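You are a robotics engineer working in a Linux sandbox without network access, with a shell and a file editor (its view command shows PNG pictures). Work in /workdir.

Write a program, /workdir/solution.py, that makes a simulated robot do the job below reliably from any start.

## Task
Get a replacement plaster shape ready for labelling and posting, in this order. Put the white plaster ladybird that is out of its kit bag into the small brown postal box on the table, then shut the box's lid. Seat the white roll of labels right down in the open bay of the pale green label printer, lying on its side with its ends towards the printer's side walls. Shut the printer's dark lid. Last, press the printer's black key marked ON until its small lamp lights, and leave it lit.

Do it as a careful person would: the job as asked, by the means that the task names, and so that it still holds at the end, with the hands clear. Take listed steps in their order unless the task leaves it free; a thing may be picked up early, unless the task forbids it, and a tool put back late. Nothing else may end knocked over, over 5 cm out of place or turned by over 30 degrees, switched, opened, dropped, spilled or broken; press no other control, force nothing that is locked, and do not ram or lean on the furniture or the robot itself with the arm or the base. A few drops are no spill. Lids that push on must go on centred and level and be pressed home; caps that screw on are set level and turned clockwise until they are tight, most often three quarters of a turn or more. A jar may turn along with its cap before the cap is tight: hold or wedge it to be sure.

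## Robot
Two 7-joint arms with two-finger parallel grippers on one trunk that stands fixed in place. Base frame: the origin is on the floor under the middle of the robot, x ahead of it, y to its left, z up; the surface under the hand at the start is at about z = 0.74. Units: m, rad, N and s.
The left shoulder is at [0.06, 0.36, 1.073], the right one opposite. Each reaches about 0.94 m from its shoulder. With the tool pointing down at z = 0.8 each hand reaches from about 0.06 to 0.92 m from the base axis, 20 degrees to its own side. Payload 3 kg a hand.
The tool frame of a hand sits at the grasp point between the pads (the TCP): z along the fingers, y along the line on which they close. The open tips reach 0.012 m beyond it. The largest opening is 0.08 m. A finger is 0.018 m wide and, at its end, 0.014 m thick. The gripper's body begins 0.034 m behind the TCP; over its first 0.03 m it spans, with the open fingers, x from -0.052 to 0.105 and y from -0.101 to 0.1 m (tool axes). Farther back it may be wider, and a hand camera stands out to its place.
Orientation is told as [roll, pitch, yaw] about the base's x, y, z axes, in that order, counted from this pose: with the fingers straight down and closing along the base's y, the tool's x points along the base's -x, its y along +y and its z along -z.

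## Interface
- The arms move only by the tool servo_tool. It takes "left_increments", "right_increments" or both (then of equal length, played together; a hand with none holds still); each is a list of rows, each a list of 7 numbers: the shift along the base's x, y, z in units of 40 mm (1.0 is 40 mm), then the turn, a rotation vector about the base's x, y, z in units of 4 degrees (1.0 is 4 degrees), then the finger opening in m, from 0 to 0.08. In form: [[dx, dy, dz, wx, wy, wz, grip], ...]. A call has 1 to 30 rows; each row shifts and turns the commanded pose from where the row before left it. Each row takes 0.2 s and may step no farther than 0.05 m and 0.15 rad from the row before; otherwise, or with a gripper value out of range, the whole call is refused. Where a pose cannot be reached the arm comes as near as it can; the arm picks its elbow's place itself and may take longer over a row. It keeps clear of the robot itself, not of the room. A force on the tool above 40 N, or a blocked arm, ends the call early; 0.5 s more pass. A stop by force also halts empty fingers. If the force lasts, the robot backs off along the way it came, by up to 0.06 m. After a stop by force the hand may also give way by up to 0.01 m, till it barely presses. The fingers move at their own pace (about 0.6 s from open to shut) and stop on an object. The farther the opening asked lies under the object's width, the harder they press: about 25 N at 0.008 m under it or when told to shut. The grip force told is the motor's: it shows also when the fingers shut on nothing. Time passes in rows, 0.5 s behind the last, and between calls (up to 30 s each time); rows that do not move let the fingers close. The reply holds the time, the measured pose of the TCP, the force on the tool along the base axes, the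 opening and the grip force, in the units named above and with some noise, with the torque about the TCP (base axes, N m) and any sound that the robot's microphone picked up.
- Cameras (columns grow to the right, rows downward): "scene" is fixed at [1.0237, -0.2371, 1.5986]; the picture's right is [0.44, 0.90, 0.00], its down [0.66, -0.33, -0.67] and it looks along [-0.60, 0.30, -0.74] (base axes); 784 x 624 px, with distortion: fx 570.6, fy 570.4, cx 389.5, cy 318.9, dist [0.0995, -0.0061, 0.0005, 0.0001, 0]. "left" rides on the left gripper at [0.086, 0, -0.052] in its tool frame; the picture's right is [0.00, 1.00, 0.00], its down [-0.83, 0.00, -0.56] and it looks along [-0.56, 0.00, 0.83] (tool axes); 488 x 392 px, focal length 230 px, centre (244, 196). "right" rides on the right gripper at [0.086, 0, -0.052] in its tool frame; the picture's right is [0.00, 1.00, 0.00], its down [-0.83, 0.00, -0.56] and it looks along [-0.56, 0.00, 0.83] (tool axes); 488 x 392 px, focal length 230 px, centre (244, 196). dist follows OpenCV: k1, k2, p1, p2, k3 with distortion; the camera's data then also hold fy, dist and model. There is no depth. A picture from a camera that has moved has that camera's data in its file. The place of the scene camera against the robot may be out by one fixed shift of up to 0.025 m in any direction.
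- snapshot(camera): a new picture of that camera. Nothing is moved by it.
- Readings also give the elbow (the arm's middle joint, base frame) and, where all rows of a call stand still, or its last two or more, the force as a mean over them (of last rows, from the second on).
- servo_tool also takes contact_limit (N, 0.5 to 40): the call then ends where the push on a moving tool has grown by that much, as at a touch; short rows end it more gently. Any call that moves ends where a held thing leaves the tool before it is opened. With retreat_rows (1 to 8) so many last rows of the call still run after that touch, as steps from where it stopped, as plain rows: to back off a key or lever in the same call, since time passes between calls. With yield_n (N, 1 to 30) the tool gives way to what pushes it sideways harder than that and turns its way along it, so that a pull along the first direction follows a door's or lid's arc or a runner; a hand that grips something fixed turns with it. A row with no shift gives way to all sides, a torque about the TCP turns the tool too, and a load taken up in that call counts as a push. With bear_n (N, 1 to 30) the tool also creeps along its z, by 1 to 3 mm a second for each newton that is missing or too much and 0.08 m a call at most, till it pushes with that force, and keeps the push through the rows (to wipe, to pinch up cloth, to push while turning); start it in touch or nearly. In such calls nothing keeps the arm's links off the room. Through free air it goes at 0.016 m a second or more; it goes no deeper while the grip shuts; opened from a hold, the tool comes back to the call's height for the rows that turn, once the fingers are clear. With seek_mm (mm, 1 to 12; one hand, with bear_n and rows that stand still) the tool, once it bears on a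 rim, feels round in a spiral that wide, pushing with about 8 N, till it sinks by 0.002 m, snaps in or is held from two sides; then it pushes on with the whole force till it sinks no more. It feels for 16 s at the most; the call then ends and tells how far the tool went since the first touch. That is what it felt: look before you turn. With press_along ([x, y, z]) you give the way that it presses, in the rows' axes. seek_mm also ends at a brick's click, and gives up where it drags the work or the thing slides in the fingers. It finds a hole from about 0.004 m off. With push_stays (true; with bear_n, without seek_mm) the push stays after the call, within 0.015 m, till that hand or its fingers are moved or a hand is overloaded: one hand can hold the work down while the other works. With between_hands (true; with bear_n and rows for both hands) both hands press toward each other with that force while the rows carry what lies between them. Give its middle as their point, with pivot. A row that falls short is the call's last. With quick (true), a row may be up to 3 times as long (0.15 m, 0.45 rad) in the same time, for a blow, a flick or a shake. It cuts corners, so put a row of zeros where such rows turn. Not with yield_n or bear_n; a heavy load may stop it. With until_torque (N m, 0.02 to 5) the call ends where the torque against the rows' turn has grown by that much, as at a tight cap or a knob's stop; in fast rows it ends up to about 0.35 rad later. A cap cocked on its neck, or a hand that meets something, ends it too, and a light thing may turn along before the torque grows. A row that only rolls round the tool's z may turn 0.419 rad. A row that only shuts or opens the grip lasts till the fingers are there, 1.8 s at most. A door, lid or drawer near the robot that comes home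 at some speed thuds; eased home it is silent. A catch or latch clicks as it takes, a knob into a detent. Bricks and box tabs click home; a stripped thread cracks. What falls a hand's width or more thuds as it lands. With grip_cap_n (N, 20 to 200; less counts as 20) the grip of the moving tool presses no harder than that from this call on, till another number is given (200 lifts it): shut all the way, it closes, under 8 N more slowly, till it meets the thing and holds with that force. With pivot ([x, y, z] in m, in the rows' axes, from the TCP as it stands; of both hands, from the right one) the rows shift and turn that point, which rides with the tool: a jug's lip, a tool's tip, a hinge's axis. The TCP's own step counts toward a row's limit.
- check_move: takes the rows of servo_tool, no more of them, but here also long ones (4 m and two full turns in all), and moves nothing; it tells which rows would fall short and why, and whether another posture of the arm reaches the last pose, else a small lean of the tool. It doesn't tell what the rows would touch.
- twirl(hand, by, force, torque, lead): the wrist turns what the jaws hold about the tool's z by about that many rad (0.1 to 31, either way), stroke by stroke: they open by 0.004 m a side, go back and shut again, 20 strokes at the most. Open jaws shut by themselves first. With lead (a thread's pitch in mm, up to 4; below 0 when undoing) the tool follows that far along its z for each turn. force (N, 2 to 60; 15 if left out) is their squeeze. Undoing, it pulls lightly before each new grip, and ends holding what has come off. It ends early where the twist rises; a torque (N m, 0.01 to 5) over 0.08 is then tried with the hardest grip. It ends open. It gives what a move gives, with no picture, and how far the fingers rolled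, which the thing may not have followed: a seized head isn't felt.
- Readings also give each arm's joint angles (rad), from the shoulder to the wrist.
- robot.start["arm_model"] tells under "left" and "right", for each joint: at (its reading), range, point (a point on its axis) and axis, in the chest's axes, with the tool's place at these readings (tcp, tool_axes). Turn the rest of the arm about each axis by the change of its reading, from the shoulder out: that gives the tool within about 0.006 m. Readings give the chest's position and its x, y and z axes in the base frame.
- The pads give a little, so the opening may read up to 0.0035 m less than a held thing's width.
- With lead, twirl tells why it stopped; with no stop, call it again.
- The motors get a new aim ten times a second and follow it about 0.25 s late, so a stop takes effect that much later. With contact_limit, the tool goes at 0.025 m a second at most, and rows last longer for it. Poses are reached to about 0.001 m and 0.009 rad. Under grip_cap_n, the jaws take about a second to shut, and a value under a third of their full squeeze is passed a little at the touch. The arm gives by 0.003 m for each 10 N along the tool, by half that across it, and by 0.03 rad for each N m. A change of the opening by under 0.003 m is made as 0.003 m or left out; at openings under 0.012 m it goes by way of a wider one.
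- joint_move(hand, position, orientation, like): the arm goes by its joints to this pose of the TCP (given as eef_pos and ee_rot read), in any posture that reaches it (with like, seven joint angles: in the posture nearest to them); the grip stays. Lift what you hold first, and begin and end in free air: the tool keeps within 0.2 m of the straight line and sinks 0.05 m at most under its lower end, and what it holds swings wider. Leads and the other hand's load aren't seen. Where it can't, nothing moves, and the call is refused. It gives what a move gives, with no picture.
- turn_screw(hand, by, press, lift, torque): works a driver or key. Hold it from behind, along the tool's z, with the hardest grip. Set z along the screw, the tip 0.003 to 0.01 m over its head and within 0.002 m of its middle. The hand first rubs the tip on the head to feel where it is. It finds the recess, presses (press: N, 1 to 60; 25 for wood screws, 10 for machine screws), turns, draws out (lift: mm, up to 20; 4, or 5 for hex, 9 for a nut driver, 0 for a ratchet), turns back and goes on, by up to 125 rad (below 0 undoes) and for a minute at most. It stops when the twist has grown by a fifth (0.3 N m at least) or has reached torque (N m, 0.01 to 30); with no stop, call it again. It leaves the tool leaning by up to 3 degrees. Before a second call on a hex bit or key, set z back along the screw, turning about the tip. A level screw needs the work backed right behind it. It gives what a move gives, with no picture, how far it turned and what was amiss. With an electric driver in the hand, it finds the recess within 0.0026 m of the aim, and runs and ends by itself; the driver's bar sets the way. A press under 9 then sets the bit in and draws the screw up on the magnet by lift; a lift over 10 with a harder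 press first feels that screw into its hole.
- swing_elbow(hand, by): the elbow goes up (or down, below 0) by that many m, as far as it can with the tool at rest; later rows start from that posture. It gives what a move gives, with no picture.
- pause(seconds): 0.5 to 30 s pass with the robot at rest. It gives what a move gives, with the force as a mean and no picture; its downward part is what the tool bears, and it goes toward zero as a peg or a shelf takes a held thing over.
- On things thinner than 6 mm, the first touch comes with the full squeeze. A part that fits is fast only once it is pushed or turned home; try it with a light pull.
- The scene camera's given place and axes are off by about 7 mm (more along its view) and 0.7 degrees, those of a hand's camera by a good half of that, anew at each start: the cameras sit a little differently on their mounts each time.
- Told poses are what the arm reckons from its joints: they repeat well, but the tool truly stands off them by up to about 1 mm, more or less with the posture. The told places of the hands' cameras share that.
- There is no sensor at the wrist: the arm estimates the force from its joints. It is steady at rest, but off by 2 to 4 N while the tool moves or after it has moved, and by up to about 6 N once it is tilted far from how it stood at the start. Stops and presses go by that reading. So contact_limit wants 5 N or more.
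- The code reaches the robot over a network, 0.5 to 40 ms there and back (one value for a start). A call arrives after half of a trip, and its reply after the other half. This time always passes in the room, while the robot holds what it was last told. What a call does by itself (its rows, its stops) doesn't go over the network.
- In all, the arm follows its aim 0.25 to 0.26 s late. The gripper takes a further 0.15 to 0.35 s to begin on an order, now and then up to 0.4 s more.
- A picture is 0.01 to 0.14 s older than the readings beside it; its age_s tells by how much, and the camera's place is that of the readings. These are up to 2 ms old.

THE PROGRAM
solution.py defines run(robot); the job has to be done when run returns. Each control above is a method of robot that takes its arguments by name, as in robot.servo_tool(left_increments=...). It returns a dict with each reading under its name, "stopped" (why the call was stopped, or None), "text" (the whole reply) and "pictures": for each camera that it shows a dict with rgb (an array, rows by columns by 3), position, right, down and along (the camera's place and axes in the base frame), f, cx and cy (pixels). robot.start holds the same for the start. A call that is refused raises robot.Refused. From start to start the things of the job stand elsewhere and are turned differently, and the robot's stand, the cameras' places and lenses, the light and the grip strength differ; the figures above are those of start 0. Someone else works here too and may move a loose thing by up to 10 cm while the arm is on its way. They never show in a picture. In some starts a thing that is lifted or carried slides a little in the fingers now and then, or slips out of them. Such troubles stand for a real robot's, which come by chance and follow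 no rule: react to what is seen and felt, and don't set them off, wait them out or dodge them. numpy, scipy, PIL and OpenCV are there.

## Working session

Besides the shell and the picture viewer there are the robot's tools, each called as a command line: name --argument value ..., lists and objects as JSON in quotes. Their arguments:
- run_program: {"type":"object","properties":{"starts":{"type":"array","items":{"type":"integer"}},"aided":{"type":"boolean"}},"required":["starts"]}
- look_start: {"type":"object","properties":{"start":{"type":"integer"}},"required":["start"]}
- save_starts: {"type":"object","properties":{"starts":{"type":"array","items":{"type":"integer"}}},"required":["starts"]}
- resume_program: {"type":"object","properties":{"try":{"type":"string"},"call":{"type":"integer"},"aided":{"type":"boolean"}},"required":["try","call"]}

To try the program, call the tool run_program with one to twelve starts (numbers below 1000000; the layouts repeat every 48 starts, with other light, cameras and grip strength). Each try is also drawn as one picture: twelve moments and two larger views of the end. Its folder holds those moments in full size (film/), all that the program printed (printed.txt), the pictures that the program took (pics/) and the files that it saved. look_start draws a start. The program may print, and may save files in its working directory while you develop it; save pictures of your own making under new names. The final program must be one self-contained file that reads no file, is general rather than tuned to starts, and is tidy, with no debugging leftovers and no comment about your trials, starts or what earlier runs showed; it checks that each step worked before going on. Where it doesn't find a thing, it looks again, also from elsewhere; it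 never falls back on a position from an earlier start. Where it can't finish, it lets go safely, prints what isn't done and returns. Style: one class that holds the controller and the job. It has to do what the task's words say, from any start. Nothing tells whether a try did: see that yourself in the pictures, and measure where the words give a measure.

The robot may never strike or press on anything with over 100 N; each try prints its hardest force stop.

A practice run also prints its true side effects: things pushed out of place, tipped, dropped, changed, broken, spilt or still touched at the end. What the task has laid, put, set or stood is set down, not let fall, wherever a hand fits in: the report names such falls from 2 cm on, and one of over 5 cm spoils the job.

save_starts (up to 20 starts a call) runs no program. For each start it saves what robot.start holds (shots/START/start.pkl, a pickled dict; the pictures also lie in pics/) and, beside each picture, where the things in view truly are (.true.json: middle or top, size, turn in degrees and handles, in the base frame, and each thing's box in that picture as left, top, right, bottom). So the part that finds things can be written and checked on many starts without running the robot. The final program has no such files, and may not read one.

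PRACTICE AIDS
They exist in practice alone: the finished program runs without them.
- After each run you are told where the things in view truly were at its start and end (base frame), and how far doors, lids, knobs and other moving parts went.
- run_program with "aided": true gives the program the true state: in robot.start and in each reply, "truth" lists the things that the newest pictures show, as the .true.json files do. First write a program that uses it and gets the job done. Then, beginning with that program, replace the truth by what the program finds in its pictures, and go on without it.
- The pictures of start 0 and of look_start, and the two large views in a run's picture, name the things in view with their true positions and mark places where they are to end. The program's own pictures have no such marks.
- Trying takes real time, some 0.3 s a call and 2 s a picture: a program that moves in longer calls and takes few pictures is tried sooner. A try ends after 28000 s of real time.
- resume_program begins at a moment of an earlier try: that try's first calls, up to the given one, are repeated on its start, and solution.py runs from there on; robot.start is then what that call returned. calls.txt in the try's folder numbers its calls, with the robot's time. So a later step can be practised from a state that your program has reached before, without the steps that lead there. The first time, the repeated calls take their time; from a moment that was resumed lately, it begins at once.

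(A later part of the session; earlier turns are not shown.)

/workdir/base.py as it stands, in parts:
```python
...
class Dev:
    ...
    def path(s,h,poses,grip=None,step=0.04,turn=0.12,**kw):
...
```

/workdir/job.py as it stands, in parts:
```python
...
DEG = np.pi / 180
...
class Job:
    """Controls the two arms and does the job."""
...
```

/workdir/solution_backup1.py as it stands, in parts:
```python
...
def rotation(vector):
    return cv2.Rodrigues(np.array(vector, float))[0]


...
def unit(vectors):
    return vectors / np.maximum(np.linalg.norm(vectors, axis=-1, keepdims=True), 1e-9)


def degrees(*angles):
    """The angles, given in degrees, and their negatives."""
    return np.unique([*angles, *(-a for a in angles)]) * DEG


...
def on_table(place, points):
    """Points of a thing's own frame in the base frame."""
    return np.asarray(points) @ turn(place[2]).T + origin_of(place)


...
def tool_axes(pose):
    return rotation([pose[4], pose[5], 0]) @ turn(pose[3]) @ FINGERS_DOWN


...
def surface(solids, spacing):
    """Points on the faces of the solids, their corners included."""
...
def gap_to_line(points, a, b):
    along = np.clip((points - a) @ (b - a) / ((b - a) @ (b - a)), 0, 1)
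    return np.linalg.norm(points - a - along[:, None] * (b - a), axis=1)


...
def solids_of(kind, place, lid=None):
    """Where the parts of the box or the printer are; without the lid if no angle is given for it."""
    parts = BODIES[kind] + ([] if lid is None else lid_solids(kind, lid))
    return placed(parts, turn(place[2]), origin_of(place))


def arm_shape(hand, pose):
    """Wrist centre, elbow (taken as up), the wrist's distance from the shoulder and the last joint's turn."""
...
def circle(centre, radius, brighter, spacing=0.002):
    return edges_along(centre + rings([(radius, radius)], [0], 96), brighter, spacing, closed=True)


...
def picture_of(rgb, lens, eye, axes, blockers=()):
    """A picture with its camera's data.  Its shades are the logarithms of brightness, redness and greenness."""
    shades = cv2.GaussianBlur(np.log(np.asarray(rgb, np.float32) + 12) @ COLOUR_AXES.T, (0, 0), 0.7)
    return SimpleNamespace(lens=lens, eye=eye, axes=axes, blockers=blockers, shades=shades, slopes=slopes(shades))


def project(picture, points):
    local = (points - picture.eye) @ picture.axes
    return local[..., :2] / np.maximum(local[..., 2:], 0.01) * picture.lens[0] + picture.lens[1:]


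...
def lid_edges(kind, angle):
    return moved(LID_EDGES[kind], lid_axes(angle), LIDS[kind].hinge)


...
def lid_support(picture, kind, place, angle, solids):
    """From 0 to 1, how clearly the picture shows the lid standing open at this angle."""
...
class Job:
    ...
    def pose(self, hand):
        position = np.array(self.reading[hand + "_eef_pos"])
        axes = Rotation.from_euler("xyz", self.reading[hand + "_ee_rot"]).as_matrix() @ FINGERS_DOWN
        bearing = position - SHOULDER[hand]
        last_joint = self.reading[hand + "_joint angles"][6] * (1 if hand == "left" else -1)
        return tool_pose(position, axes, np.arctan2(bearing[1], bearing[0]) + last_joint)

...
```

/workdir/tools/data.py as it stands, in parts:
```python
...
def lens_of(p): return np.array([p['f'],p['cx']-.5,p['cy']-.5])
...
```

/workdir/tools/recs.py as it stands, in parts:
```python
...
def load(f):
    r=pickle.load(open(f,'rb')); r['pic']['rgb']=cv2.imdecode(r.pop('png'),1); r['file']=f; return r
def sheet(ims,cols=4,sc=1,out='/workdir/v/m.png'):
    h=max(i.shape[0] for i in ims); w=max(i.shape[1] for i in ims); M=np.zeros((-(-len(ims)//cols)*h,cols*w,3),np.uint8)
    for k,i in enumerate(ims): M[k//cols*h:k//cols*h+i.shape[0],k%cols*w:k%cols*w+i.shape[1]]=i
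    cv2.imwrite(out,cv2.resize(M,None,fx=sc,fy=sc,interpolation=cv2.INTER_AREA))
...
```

```bash
cd /workdir; cat tools/data.py; cat tools/recs.py; cat tools/mc.py; ls tools; ls runs
```

```text
"""Logged pictures with truth, as calibrated pictures."""
import sys,os; sys.path[:0]=['/workdir','/workdir/tools']
import job; from job import *; from recs import *; from layouts import places,things
np.set_printoptions(suppress=True,precision=3,linewidth=200)
LID={'box':'postal box lid','printer':'printer lid'}
def lens_of(p): return np.array([p['f'],p['cx']-.5,p['cy']-.5])
def run_recs(run):
    R=[load(f) for f in sorted(glob.glob(run+'/p[0-9]*.pkl'))]; M={}
    for h in HANDS:
        ims=[r['pic']['rgb'] for r in R if r['camera']==h and r['read'][h+'_width']>.079][:5]
        if ims: M[h]=mount_of(np.mean(ims,0),lens_of([r for r in R if r['camera']==h][0]['pic']))
    for r in R:
        h=r['camera']; p=r['pic']; m=M[h]; told=np.array([p['right'],p['down'],p['along']]).T
        axes=told@rotation(m[3:]).T; eye=p['position']-axes@m[:3]
        ta=Rotation.from_euler('xyz',r['read'][h+'_ee_rot']).as_matrix()@FINGERS_DOWN; pos=np.array(r['read'][h+'_eef_pos']); w=r['read'][h+'_width']
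        parts=fingers(w)+PALM[:1]
        if r['held']: parts=parts+([cuboid(-.024,.024,-.032,.032,.005,.052)] if w>.055 else [cuboid(-.025,.025,-.025,.025,-.02,.03)] if w>.042 else [cuboid(-.019,.019,-.019,.019,-.003,.014)])
        r['picture']=picture_of(p['rgb'],lens_of(p),eye,axes,placed(parts,ta,pos)); r['true']=places(r['truth']); r['name']=run[5:].replace('start','')+'/'+r['file'][-7:-4]
        r['tlid']={k:r['known'][n]['now']*DEG for k,n in LID.items() if n in r['known']}
    return R
def runs(pat='runs/0[1-9]*'): return [r for r in sorted(glob.glob(pat)) if glob.glob(r+'/p000.pkl')]
def wanted(r):
    """kinds that the job asks of this picture"""
    c=r['chain']
    if 'kinds' in r: return r['kinds']
    if 'survey' in c: return list(PLANES)
    if 'switch_on' in c: return ['printer']
    if 'move_roll' in c: return ['roll']
    if 'pack_ladybird' in c: return ['box'] if r['held'] else ['ladybird']
    if 'load_roll' in c: return ['printer'] if r['held'] else ['roll']
    p=r['picture']; best=min((k for k in r['places'] if k in ('box','printer') or 'find_things' in c and k=='roll'),key=lambda k:np.linalg.norm(project(p,on_table(r['places'][k],VIEW_POINTS[k]))-[244,150]))
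    return [best]
def err(kind,a,b):
    return np.linalg.norm(a[:2]-b[:2]), 0 if kind=='ladybird' else abs(wrap(a[2]-b[2],np.pi if kind=='roll' else 2*np.pi))/DEG
def known_solids(r,k):
    P={**places(r['known'])}; return [s for n in BODIES if n!=k and n in P for s in solids_of(n,P[n],r['tlid'].get(n,LIDS[n].open))]
def floor_of(r,k,q):
    P=places(r['known'])
    if k=='roll' and 'printer' in P and np.linalg.norm(P['printer'][:2]-q[:2])<.025: return BAY_FLOOR
    if k=='ladybird' and 'box' in P and np.linalg.norm(P['box'][:2]-q[:2])<.06: return BOX_FLOOR
    return 0
def thumb(r,k,place,edges,t):
    p=r['picture']; c=project(p,on_table(place,[0,0,.02])); d=np.linalg.norm(p.eye-origin_of(place)); h=(.06 if k in HULLS else .2 if k=='box' else .12)*230/d; n=150 if k in HULLS else 240; sc=n/(2*h)
    M=np.array([[sc,0,n/2-sc*c[0]],[0,sc,n/2-sc*c[1]]]); im=cv2.warpAffine(np.ascontiguousarray(r['pic']['rgb'][...,::-1]),M,(n,n),flags=cv2.INTER_CUBIC)
    for q in project(p,edges[::2 if k in HULLS else 1,:3]): cv2.circle(im,tuple((M@[*q,1]).round().astype(int)),1,(0,0,255),-1)
    for i,l in enumerate(t.split('|')): cv2.putText(im,l,(2,11+12*i),0,.38,(0,0,0),3); cv2.putText(im,l,(2,11+12*i),0,.38,(0,255,255),1)
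    return im
import sys,glob,pickle; sys.path[:0]=['/workdir','/workdir/tools']
import numpy as np,cv2
def load(f):
    r=pickle.load(open(f,'rb')); r['pic']['rgb']=cv2.imdecode(r.pop('png'),1); r['file']=f; return r
def sheet(ims,cols=4,sc=1,out='/workdir/v/m.png'):
    h=max(i.shape[0] for i in ims); w=max(i.shape[1] for i in ims); M=np.zeros((-(-len(ims)//cols)*h,cols*w,3),np.uint8)
    for k,i in enumerate(ims): M[k//cols*h:k//cols*h+i.shape[0],k%cols*w:k%cols*w+i.shape[1]]=i
    cv2.imwrite(out,cv2.resize(M,None,fx=sc,fy=sc,interpolation=cv2.INTER_AREA))
def label(im,t): cv2.putText(im,t,(3,14),0,.45,(0,255,255),1); return im
if __name__=='__main__':
    fs=sorted(glob.glob(sys.argv[1]+'/p[0-9]*.pkl')); fs=fs[int(sys.argv[2]):int(sys.argv[3])] if sys.argv[2:] else fs
    sheet([label(np.ascontiguousarray(r['pic']['rgb'][...,::-1]),r['file'][-7:-4]+' '+' '.join(r['chain'][::-1])) for r in map(load,fs)],5,.8)
"""Monte Carlo: which disturbed places have no plan?"""
import sys,pickle,time; sys.path[:0]=['/workdir','/workdir/tools']
from data import *; import multiprocessing as mp
def mk(s):
    j=Job(SimpleNamespace(start=pickle.load(open(f'shots/{s}/start.pkl','rb')))); j.places=places(things(s)); return j
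def do(a):
    s,k,seed=a; j=mk(s); rng=np.random.default_rng(seed)
    if k=='roll': del j.places['ladybird']; j.lids['box']=0
    old=j.places[k]; pts=j.obstacles(without=k); pts=pts[pts[:,2]<TABLE+.08]
    for _ in range(200):
        d=rng.uniform(.04,.1)*turn(rng.uniform(0,7))[:2,0]; q=old+[*d,rng.uniform(-.6,.6)]
        h=on_table(q,HULLS[k])
        if np.linalg.norm(q[:2])<.92 and q[1]<q[0]-.36 and np.linalg.norm(h[::3,None,:2]-pts[:,:2],axis=-1).min()>.012 and not j.holder_of(q) and not hidden(h,origin_of(q)+UP,[(c,np.r_[hh[:2],.03],ax) for n in BODIES for c,hh,ax in j.solids(n)[:1]],0).any(): break
    else: return None
    j.places[k]=q
    if k=='ladybird':
        g=j.plan_grasp(k,j.ladybird_grasps()); r='ok'
        if not g: del j.places['roll']; r='roll' if j.plan_grasp(k,j.ladybird_grasps()) else 'NONE'
    else:
        r='ok' if j.plan_grasp(k,j.roll_end_grasps()) else 'move' if j.plan_grasp(k,j.roll_moving_grasps()) else 'NONE'
    return s,k,r,q,min(np.linalg.norm(q[:2]-S[:2]) for S in SHOULDER.values())
if __name__=='__main__':
    with mp.Pool(2) as p: R=[r for r in p.map(do,[(s,k,s*100+i) for s in range(48) for k in HULLS for i in range(6)]) if r]
    pickle.dump(R,open('v/mc.pkl','wb'))
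    import collections; print(collections.Counter((r[1],r[2]) for r in R))
    for r in R:
        if r[2]=='NONE': print(r[0],r[1],r[3],'%.3f'%r[4])
__pycache__
baretest.py
crop.py
data.py
falsetest.py
feat.py
feat2.py
geo.py
hand.py
handfit.py
layouts.py
mc.py
mont.py
overlay.py
padfit.py
padmean.py
padtest.py
plantest.py
proptest.py
recs.py
rect.py
side.py
tab.py
top.py
viseval.py
002_start1
005_start1
006_start0
007_start15
008_start15
009_start0
009_start3
010_start1
010_start10
010_start13
010_start2
010_start23
010_start26
010_start35
010_start4
010_start41
010_start5
010_start7
010_start8
011_start10
011_start41
011_start6
012_start57
012_start59
012_start60
012_start62
012_start64
012_start65
012_start66
012_start67
012_start68
012_start69
012_start70
012_start72
```

```bash
cd /workdir && cat > /tmp/l1.py <<'E'
import sys; sys.path[:0]=['/workdir','/workdir/tools']
from data import *
ims=[]
for run,n in (('012_start60',14),('012_start69',14)):
    r=load(f'runs/{run}/p{n:03d}.pkl'); p=picture_of(r['pic']['rgb'],lens_of(r['pic']),r['eye'],r['axes'],r['blockers'])
    place=r['found']['box'][0]
    print(run,r['chain'],r['lids'],place,r['found']['box'][1])
    sol=solids_of('printer',r['places']['printer'],r['lids']['printer'])
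    print([ (a,round(float(lid_support(p,'box',place,a*DEG,sol)),2)) for a in range(0,40,2)])
    im=cv2.resize(np.ascontiguousarray(r['pic']['rgb'][...,::-1]),None,fx=2,fy=2,interpolation=cv2.INTER_CUBIC)
    for a,c in ((0,(0,255,0)),(6,(0,0,255))):
        for q in project(p,on_table(place,lid_edges('box',a*DEG)[:,:3])): cv2.circle(im,tuple((2*q+.5).round().astype(int)),1,c,-1)
    ims.append(im)
sheet(ims,2,.8)
E
python /tmp/l1.py; grep -v '^\.' runs/012_start60/log.txt
```

```text
012_start60 ['watch', 'inspect', 'shut_lid'] {'box': 0.0, 'printer': 1.9198621771937625} [ 0.433 -0.022  6.144] 1.2323270934225863
[(0, 0.0), (2, 0.0), (4, 0.64), (6, 0.68), (8, 0.08), (10, 0.04), (12, 0.03), (14, 0.06), (16, 0.12), (18, 0.12), (20, 0.1), (22, 0.11), (24, 0.09), (26, 0.09), (28, 0.1), (30, 0.1), (32, 0.09), (34, 0.08), (36, 0.06), (38, 0.05)]
012_start69 ['watch', 'inspect', 'shut_lid'] {'box': 0.0, 'printer': 1.9198621771937625} [ 0.365 -0.123  6.199] 1.1742872547320269
[(0, 0.0), (2, 0.0), (4, 0.78), (6, 0.64), (8, 0.0), (10, 0.01), (12, 0.02), (14, 0.04), (16, 0.05), (18, 0.07), (20, 0.06), (22, 0.06), (24, 0.04), (26, 0.03), (28, 0.03), (30, 0.05), (32, 0.04), (34, 0.05), (36, 0.06), (38, 0.07)]
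Done: find the things
touch box -0.0011
Done: put the ladybird into the box
touch lid box 0.0005 
  lid p14 box 0.0000 -> 6.0000
  find p15 t111 box shut_lid 0.69 [ 0.432 -0.014  6.143] err 8.7 moved 8
touch lid box 0.0006 
  lid p16 box 0.0000 -> 6.0000
  find p17 t127 box shut_lid 0.85 [ 0.439 -0.015  6.167] err 10.3 moved 9
touch lid box 0.0006 
  lid p18 box 0.0000 -> 6.0000
  find p19 t144 box shut_lid 0.77 [ 0.438 -0.016  6.153] err 9.4 moved 8
touch lid box 0.0005 
  lid p20 box 0.0000 -> 6.0000
  find p21 t160 box shut_lid 0.75 [ 0.438 -0.016  6.154] err 8.8 moved 9
touch lid box 0.0006 
  lid p22 box 0.0000 -> 6.0000
  find p23 t177 box shut_lid 0.73 [ 0.433 -0.015  6.143] err 9.1 moved 9
touch lid box 0.0004 
Stopped: the lid of the box is not shut. Not done: shut the box; seat the roll in the printer; shut the printer; switch the printer on.
```

View /workdir/v/m.png

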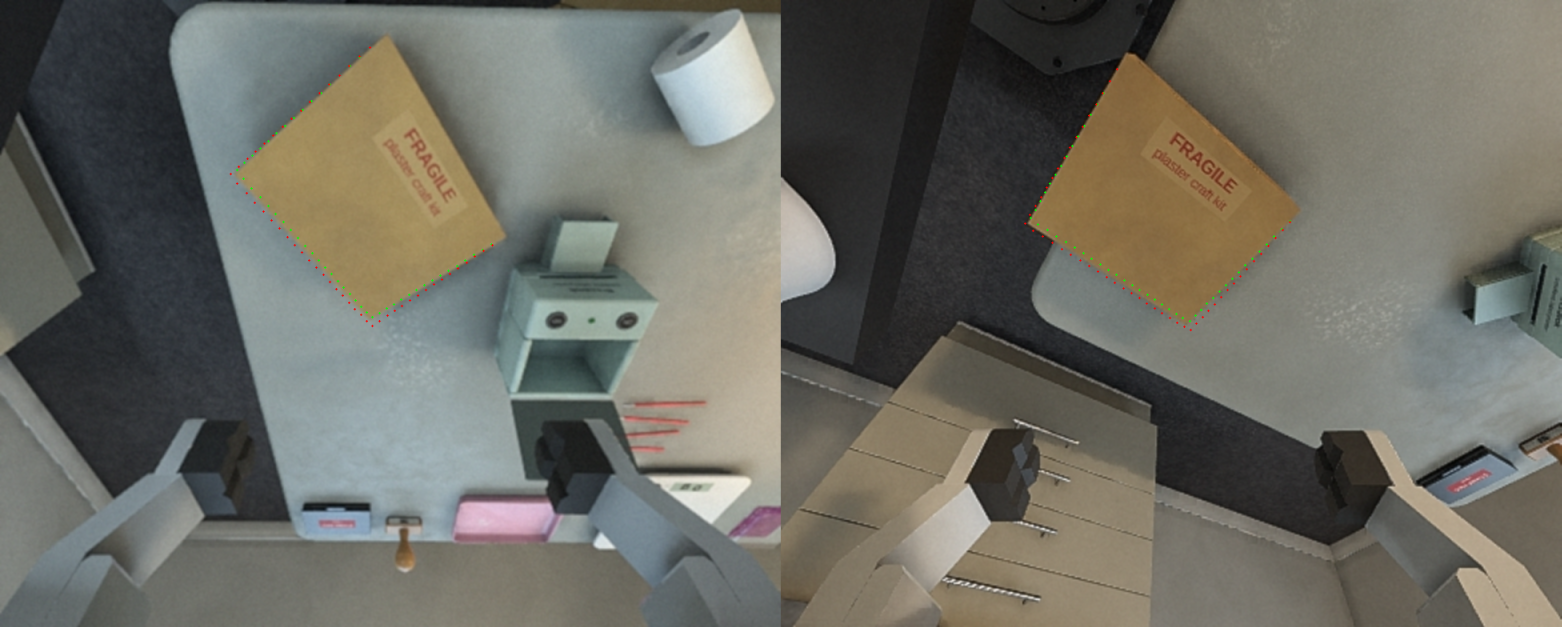

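```bash
cd /workdir && cat runs/012_start66/log.txt | cut -c1-220; python tools/recs.py runs/012_start66 10 25; grep -n -i "block" runs/012_start66/calls.txt | head; ls runs/012_start66 runs/012_start66/film
```

```text
.find p0 t14 printer search/find_things 0.91 [0.701 0.023 6.081] err 8.2 moved 0
.find p1 t14 printer search/find_things 0.93 [0.706 0.026 6.081] err 4.1 moved 0
.find p2 t14 printer search/find_things 0.86 [0.697 0.028 6.09 ] err 7.9 moved 0
.find p3 t14 printer search/find_things 0.86 [0.702 0.029 6.082] err 3.5 moved 0
.find p0 t14 box search/find_things 0.98 [ 0.492 -0.15   1.533] err 3.0 moved 0
.find p1 t14 box search/find_things 0.65 [ 0.501 -0.151  1.53 ] err 7.6 moved 0
.find p2 t14 box search/find_things 0.93 [ 0.489 -0.148  1.543] err 5.1 moved 0
.find p3 t14 box search/find_things 0.58 [ 0.489 -0.111  1.522] err 37.4 moved 0
.find p0 t14 roll search/find_things 0.69 [0.893 0.104 0.22 ] err 10.2 moved 0
.find p1 t14 roll search/find_things 0.54 [ 0.899 -0.501  0.559] err 613.8 moved 0
.find p2 t14 roll search/find_things 0.60 [ 0.359 -0.089  0.871] err 575.9 moved 0
.find p3 t14 roll search/find_things 0.97 [0.892 0.112 0.194] err 5.9 moved 0
.find p0 t14 ladybird search/find_things None  err 0.0 moved 0
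.find p1 t14 ladybird search/find_things 0.62 [ 0.749  0.221 -0.   ] err 7.0 moved 0
.find p2 t14 ladybird search/find_things 0.85 [0.748 0.223 0.   ] err 4.8 moved 0
.find p3 t14 ladybird search/find_things 0.98 [0.745 0.227 0.   ] err 2.2 moved 0
.find p4 t46 box watch/inspect/find_things 1.07 [ 0.49  -0.149  1.533] err 4.0 moved 2
.find p5 t48 printer watch/inspect/find_things 1.11 [0.704 0.03  6.068] err 1.3 moved 4
.find p6 t51 roll watch/inspect/find_things 1.19 [0.895 0.112 0.191] err 3.6 moved 2
Done: find the things
.find p7 t53 ladybird watch/inspect/pack_ladybird 1.19 [ 0.746  0.227 -0.   ] err 1.5 moved 1
.find p8 t55 ladybird watch/recheck/pick 1.12 [0.747 0.227 0.   ] err 1.0 moved 1
.find p9 t58 ladybird close_on/pick/pack_ladybird 0.89 [0.747 0.227 0.   ] err 1.1 moved 0
.find p10 t71 box watch/recheck/set_into 0.96 [ 0.492 -0.147  1.531] err 2.0 moved 3
touch box -0.0018
.find p11 t86 ladybird watch/inspect/pack_ladybird 1.24 [ 0.498 -0.147  0.   ] err 0.9 moved 2
Done: put the ladybird into the box
.find p12 t87 box watch/inspect/shut_lid 1.09 [ 0.49  -0.149  1.532] err 4.0 moved 3
.find p13 t90 box shut_lid None  err 0.0 moved 0
touch lid box 0.0003 
.find p14 t111 box watch/inspect/shut_lid 1.23 [ 0.495 -0.146  1.525] err 4.3 moved 5
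.find p15 t112 box watch/inspect/shut_lid 1.23 [ 0.495 -0.147  1.527] err 4.1 moved 0
Done: shut the box
.find p16 t115 roll watch/inspect/load_roll 1.19 [0.894 0.112 0.189] err 4.1 moved 0
  move_roll [0.894 0.112 0.189]
.find p17 t118 roll watch/recheck/pick 0.88 [0.896 0.113 0.182] err 2.7 moved 2
  STOP t123 ['close_on', 'pick'] stopped in row 7 (left hand): the arm was blocked (forearm on something outside); the commanded pose is now th [ 0.888  0.112  0.781 -0.027 -0.201 -0.428]
.find p18 t123 roll close_on/pick/move_roll 0.67 [0.896 0.113 0.191] err 1.9 moved 1
.find p19 t138 roll watch/inspect/load_roll 1.22 [0.82  0.218 0.012] err 2.9 moved 8
.find p20 t139 roll watch/inspect/load_roll 1.21 [0.82  0.218 0.01 ] err 2.9 moved 0
.find p21 t142 roll watch/recheck/pick 1.21 [0.822 0.219 0.027] err 1.5 moved 3
.find p22 t146 roll close_on/pick/load_roll 1.08 [0.822 0.219 0.024] err 1.2 moved 0
  find p23 t154 printer watch/recheck/set_into None  err 0.0 moved 0
touch printer 0.0002
.find p24 t167 roll watch/inspect/load_roll 1.07 [0.702 0.026 6.044] err 1.1 moved 4
Done: seat the roll in the printer
.find p25 t168 printer watch/inspect/shut_lid 1.16 [0.711 0.027 6.048] err 2.3 moved 7
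.find p26 t170 printer watch/inspect/shut_lid 1.17 [0.711 0.028 6.044] err 2.1 moved 1
.find p27 t172 printer shut_lid 0.99 [0.71  0.03  6.067] err 4.3 moved 3
touch lid printer 0.0005 click
.find p28 t186 printer watch/inspect/shut_lid 1.16 [0.711 0.027 6.049] err 2.2 moved 1
Done: shut the printer
.find p29 t191 printer watch/recheck/switch_on 0.88 [0.71  0.025 6.087] err 3.7 moved 3
touch key -0.0011 clickclick
.find p30 t202 printer watch/inspect/switch_on 1.16 [0.711 0.027 6.051] err 2.0 moved 3
Done: switch the printer on
runs/012_start66:
calls.txt
film
film.png
log.txt
p000.pkl
p001.pkl
p002.pkl
p003.pkl
p004.pkl
p005.pkl
p006.pkl
p007.pkl
p008.pkl
p009.pkl
p010.pkl
p011.pkl
p012.pkl
p013.pkl
p014.pkl
p015.pkl
p016.pkl
p017.pkl
p018.pkl
p019.pkl
p020.pkl
p021.pkl
p022.pkl
p023.pkl
p024.pkl
p025.pkl
p026.pkl
p027.pkl
p028.pkl
p029.pkl
p030.pkl
pics
printed.txt
solution.py

runs/012_start66/film:
00_0s.png
01_11s.png
02_51s.png
03_68s.png
04_82s.png
05_93s.png
06_111s.png
07_125s.png
08_142s.png
09_164s.png
10_185s.png
11_206s.png
```

View /workdir/runs/012_start66/film.png

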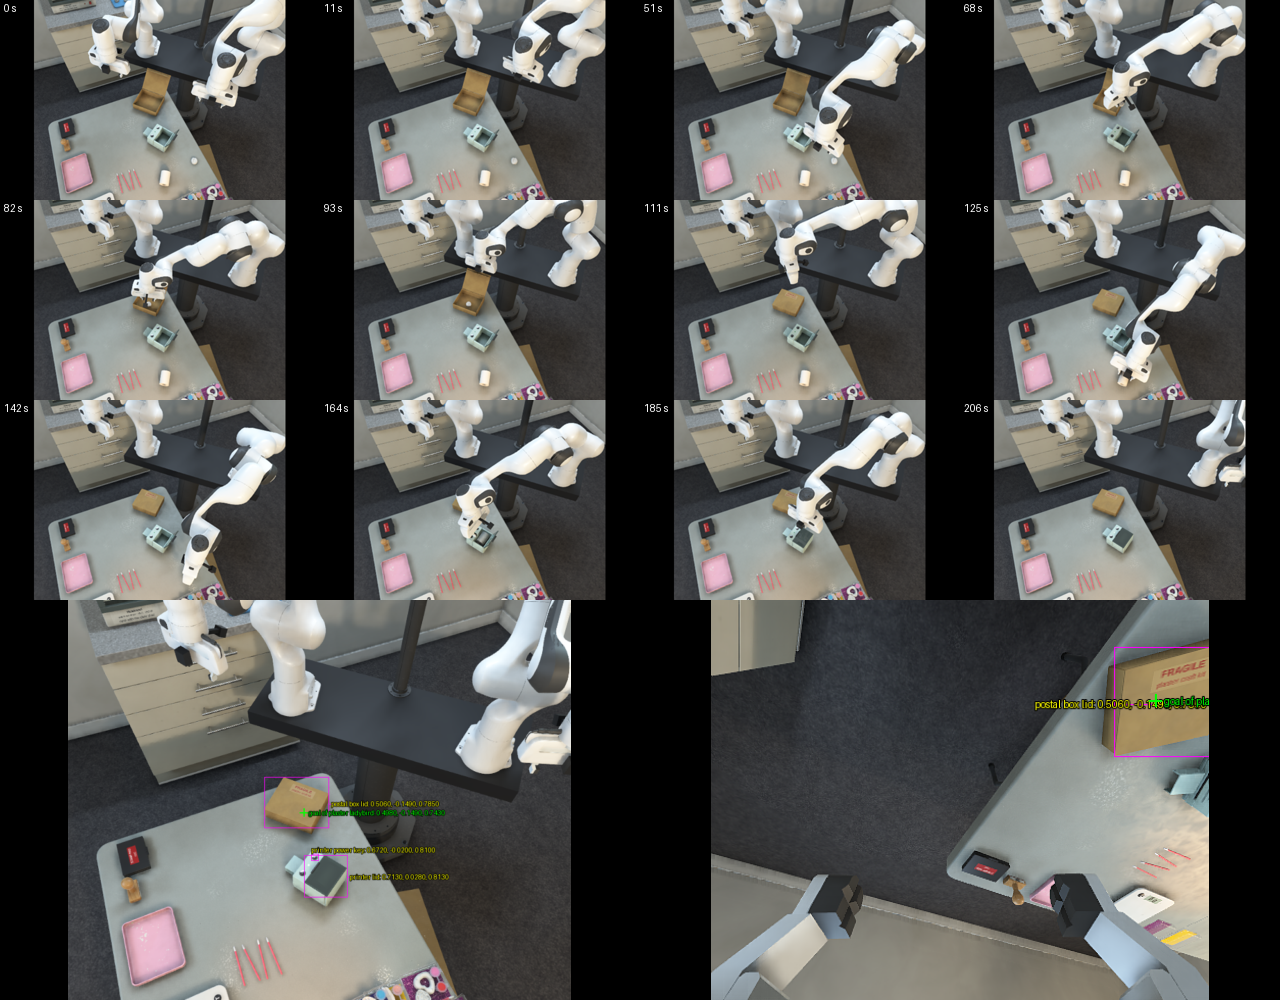

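```bash
cd /workdir && python - <<'E'
import cv2,numpy as np
a=cv2.imread('runs/012_start66/film/07_125s.png'); b=cv2.imread('runs/012_start66/film/00_0s.png'); print(a.shape)
cv2.imwrite('v/m.png',np.hstack([a,b]))
import pickle
s=pickle.load(open('shots/0/start.pkl','rb'))
for h in ('left','right'):
    print(h)
    m=s['arm_model'][h]
    print(m if not isinstance(m,dict) else {k:v for k,v in m.items()})
E
```

```text
(400, 640, 3)
left
{'at': [0.10088, -0.02217, 0.00175, 2.03156, -0.00017, 1.13202, 0.10245], 'range': [[-2.86234, 2.86234], [-1.72788, 1.72788], [-2.86234, 2.86234], [0.10472, 3.03687], [-2.86234, 2.86234], [-0.57596, 3.12414], [-3.64774, 2.07694]], 'point': [[0.06, 0.36, 0.0], [0.06, 0.36, 0.0], [0.053, 0.3607, 0.3159], [0.1351, 0.3523, 0.3178], [0.5158, 0.313, 0.2294], [0.5158, 0.313, 0.2294], [0.6033, 0.304, 0.1224]], 'axis': [[0.0, 0.0, -1.0], [0.1007, 0.9949, 0.0], [0.0221, -0.0022, -0.9998], [0.1025, 0.9947, 0.0], [-0.9006, 0.0928, 0.4246], [0.1025, 0.9947, 0.0001], [-0.0003, -0.0001, 1.0]], 'slides': [False, False, False, False, False, False, False], 'tcp': [0.6034, 0.304, 0.0224], 'tool_axes': [[-1.0, 0.0002, -0.0003], [0.0002, 1.0, 0.0001], [0.0003, 0.0001, -1.0]]}
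right
{'at': [0.19827, 0.10716, 0.08762, 1.76732, -0.00942, 1.26798, 0.28903], 'range': [[-2.86234, 2.86234], [-1.72788, 1.72788], [-2.86234, 2.86234], [0.10472, 3.03687], [-2.86234, 2.86234], [-0.57596, 3.12414], [-3.64774, 2.07694]], 'point': [[0.06, -0.36, 0.0], [0.06, -0.36, 0.0], [0.0931, -0.3533, 0.3142], [0.1718, -0.3302, 0.3054], [0.547, -0.2198, 0.2695], [0.547, -0.2198, 0.2695], [0.6313, -0.1947, 0.1624]], 'axis': [[0.0, 0.0, 1.0], [-0.1969, 0.9804, 0.0], [0.1048, 0.0211, 0.9943], [-0.2815, 0.9595, 0.0094], [0.915, 0.2713, -0.2986], [-0.2842, 0.9588, 0.0003], [-0.0004, 0.0002, -1.0]], 'slides': [False, False, False, False, False, False, False], 'tcp': [0.6313, -0.1947, 0.0624], 'tool_axes': [[-1.0, 0.0008, 0.0004], [0.0008, 1.0, 0.0002], [-0.0004, 0.0002, -1.0]]}
```

View /workdir/v/m.png

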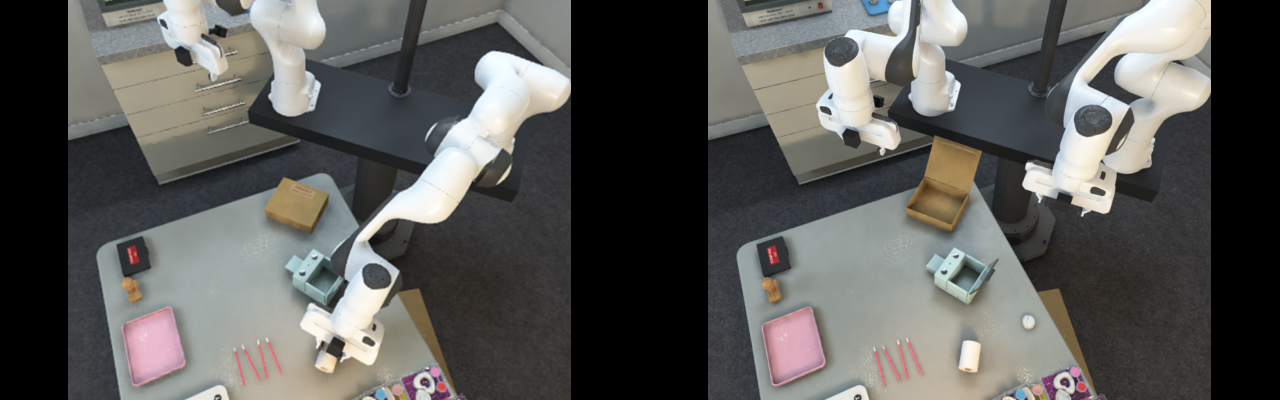

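```bash
cd /workdir && cat > /tmp/l2.py <<'E'
import sys; sys.path[:0]=['/workdir','/workdir/tools']
from data import *
M=pickle.load(open('shots/0/start.pkl','rb'))['arm_model']
def fk(h,q):
    m=M[h]; P=np.array(m['point']+[m['tcp']],float); A=np.array(m['axis'],float)
    for i in range(7):
        R=rotation(A[i]*(q[i]-m['at'][i])); P[i+1:]=(P[i+1:]-P[i])@R.T+P[i]; A[i+1:]=A[i+1:]@R.T
    return P+[0,0,1.0729],A
E=[]
for f in sorted(glob.glob('runs/01[0-2]*/p[0-9]*.pkl')):
    r=pickle.load(open(f,'rb')); h=r['camera']; j=Job(SimpleNamespace(start=r['read'])); pose=j.pose(h)
    P,A=fk(h,r['read'][h+'_joint angles']); w,e,reach,tw=arm_shape(h,pose)
    z=tool_axes(pose)[:,2]; out=unit(pose[:3]-.207*z-w); side=np.cross(z,out)*(1 if h=='left' else -1)
    true_side=A[5]*(-1 if h=='left' else 1)
    E.append((np.linalg.norm(P[4]-w),np.linalg.norm(P[3]-e),np.degrees(np.arccos(np.clip(side@true_side,-1,1))),reach,pose[2],np.linalg.norm(pose[4:])/DEG,f,h,P[3]-e))
    if '012_start66/p018' in f:
        print(E[-1]); pts=surface(solids_of('printer',r['places']['printer'],r['lids']['printer']),.004)
        print('true',gap_to_line(pts,P[4],P[3]).min()-.06,gap_to_line(pts,P[4]+.075*true_side,P[3]).min()-.06,'model',gap_to_line(pts,w,e).min()-.06,gap_to_line(pts,w+.075*side,e).min()-.06)
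X=np.array([e[:6] for e in E]); low=X[:,4]<.88
print(len(X),np.percentile(X[low],[50,90,99,100],axis=0))
for i in np.argsort(-X[:,2]*low)[:12]: print(np.round(X[i],3),*E[i][6:])
E
python /tmp/l2.py
```

```text
(np.float64(0.0019135574763424733), np.float64(0.007161528020300824), np.float64(1.7101051007869423), np.float64(0.708552924678664), np.float64(0.7809), np.float64(27.117306636685186), 'runs/012_start66/p018.pkl', 'left', array([ 0.002,  0.007, -0.001]))
true 0.023235275595138757 -0.007973691038383218 model 0.02236206361579994 -0.00611991143715309
715 [[ 0.009  0.024  5.409  0.62   0.814  0.286]
 [ 0.025  0.075 16.332  0.692  0.866 16.741]
 [ 0.042  0.139 27.546  0.709  0.867 32.427]
 [ 0.054  0.186 36.099  0.71   0.867 34.091]]
[ 0.054  0.186 36.099  0.453  0.833  0.243] runs/012_start57/p010.pkl left [ 0.148  0.098 -0.058]
[ 0.045  0.157 29.556  0.528  0.834  0.401] runs/010_start8/p010.pkl left [ 0.112  0.1   -0.047]
[ 0.041  0.137 27.272  0.512  0.834  0.256] runs/010_start1/p010.pkl left [ 0.097  0.089 -0.035]
[ 0.041  0.135 26.903  0.515  0.835  0.401] runs/010_start35/p010.pkl left [ 0.109  0.073 -0.034]
[ 0.039  0.128 25.462  0.524  0.832  0.172] runs/011_start41/p010.pkl left [ 0.086  0.09  -0.031]
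[ 0.037  0.123 25.334  0.507  0.833  0.162] runs/012_start64/p010.pkl left [ 0.086  0.083 -0.027]
[ 0.039  0.127 25.142  0.524  0.833  0.544] runs/010_start41/p010.pkl left [ 0.085  0.089 -0.031]
[ 0.036  0.109 23.923  0.474  0.836  0.172] runs/010_start7/p010.pkl left [ 0.057  0.091 -0.021]
[ 0.035  0.118 23.288  0.549  0.835  0.115] runs/012_start59/p014.pkl left [ 0.044  0.106 -0.028]
[ 0.035  0.118 22.893  0.565  0.835  0.115] runs/012_start67/p010.pkl left [ 0.063  0.095 -0.029]
[ 0.031  0.068 20.646  0.676  0.814 25.807] runs/010_start41/p015.pkl right [ 0.019 -0.062 -0.019]
[ 0.031  0.067 20.26   0.676  0.815 25.652] runs/011_start41/p016.pkl right [ 0.019 -0.062 -0.018]
```

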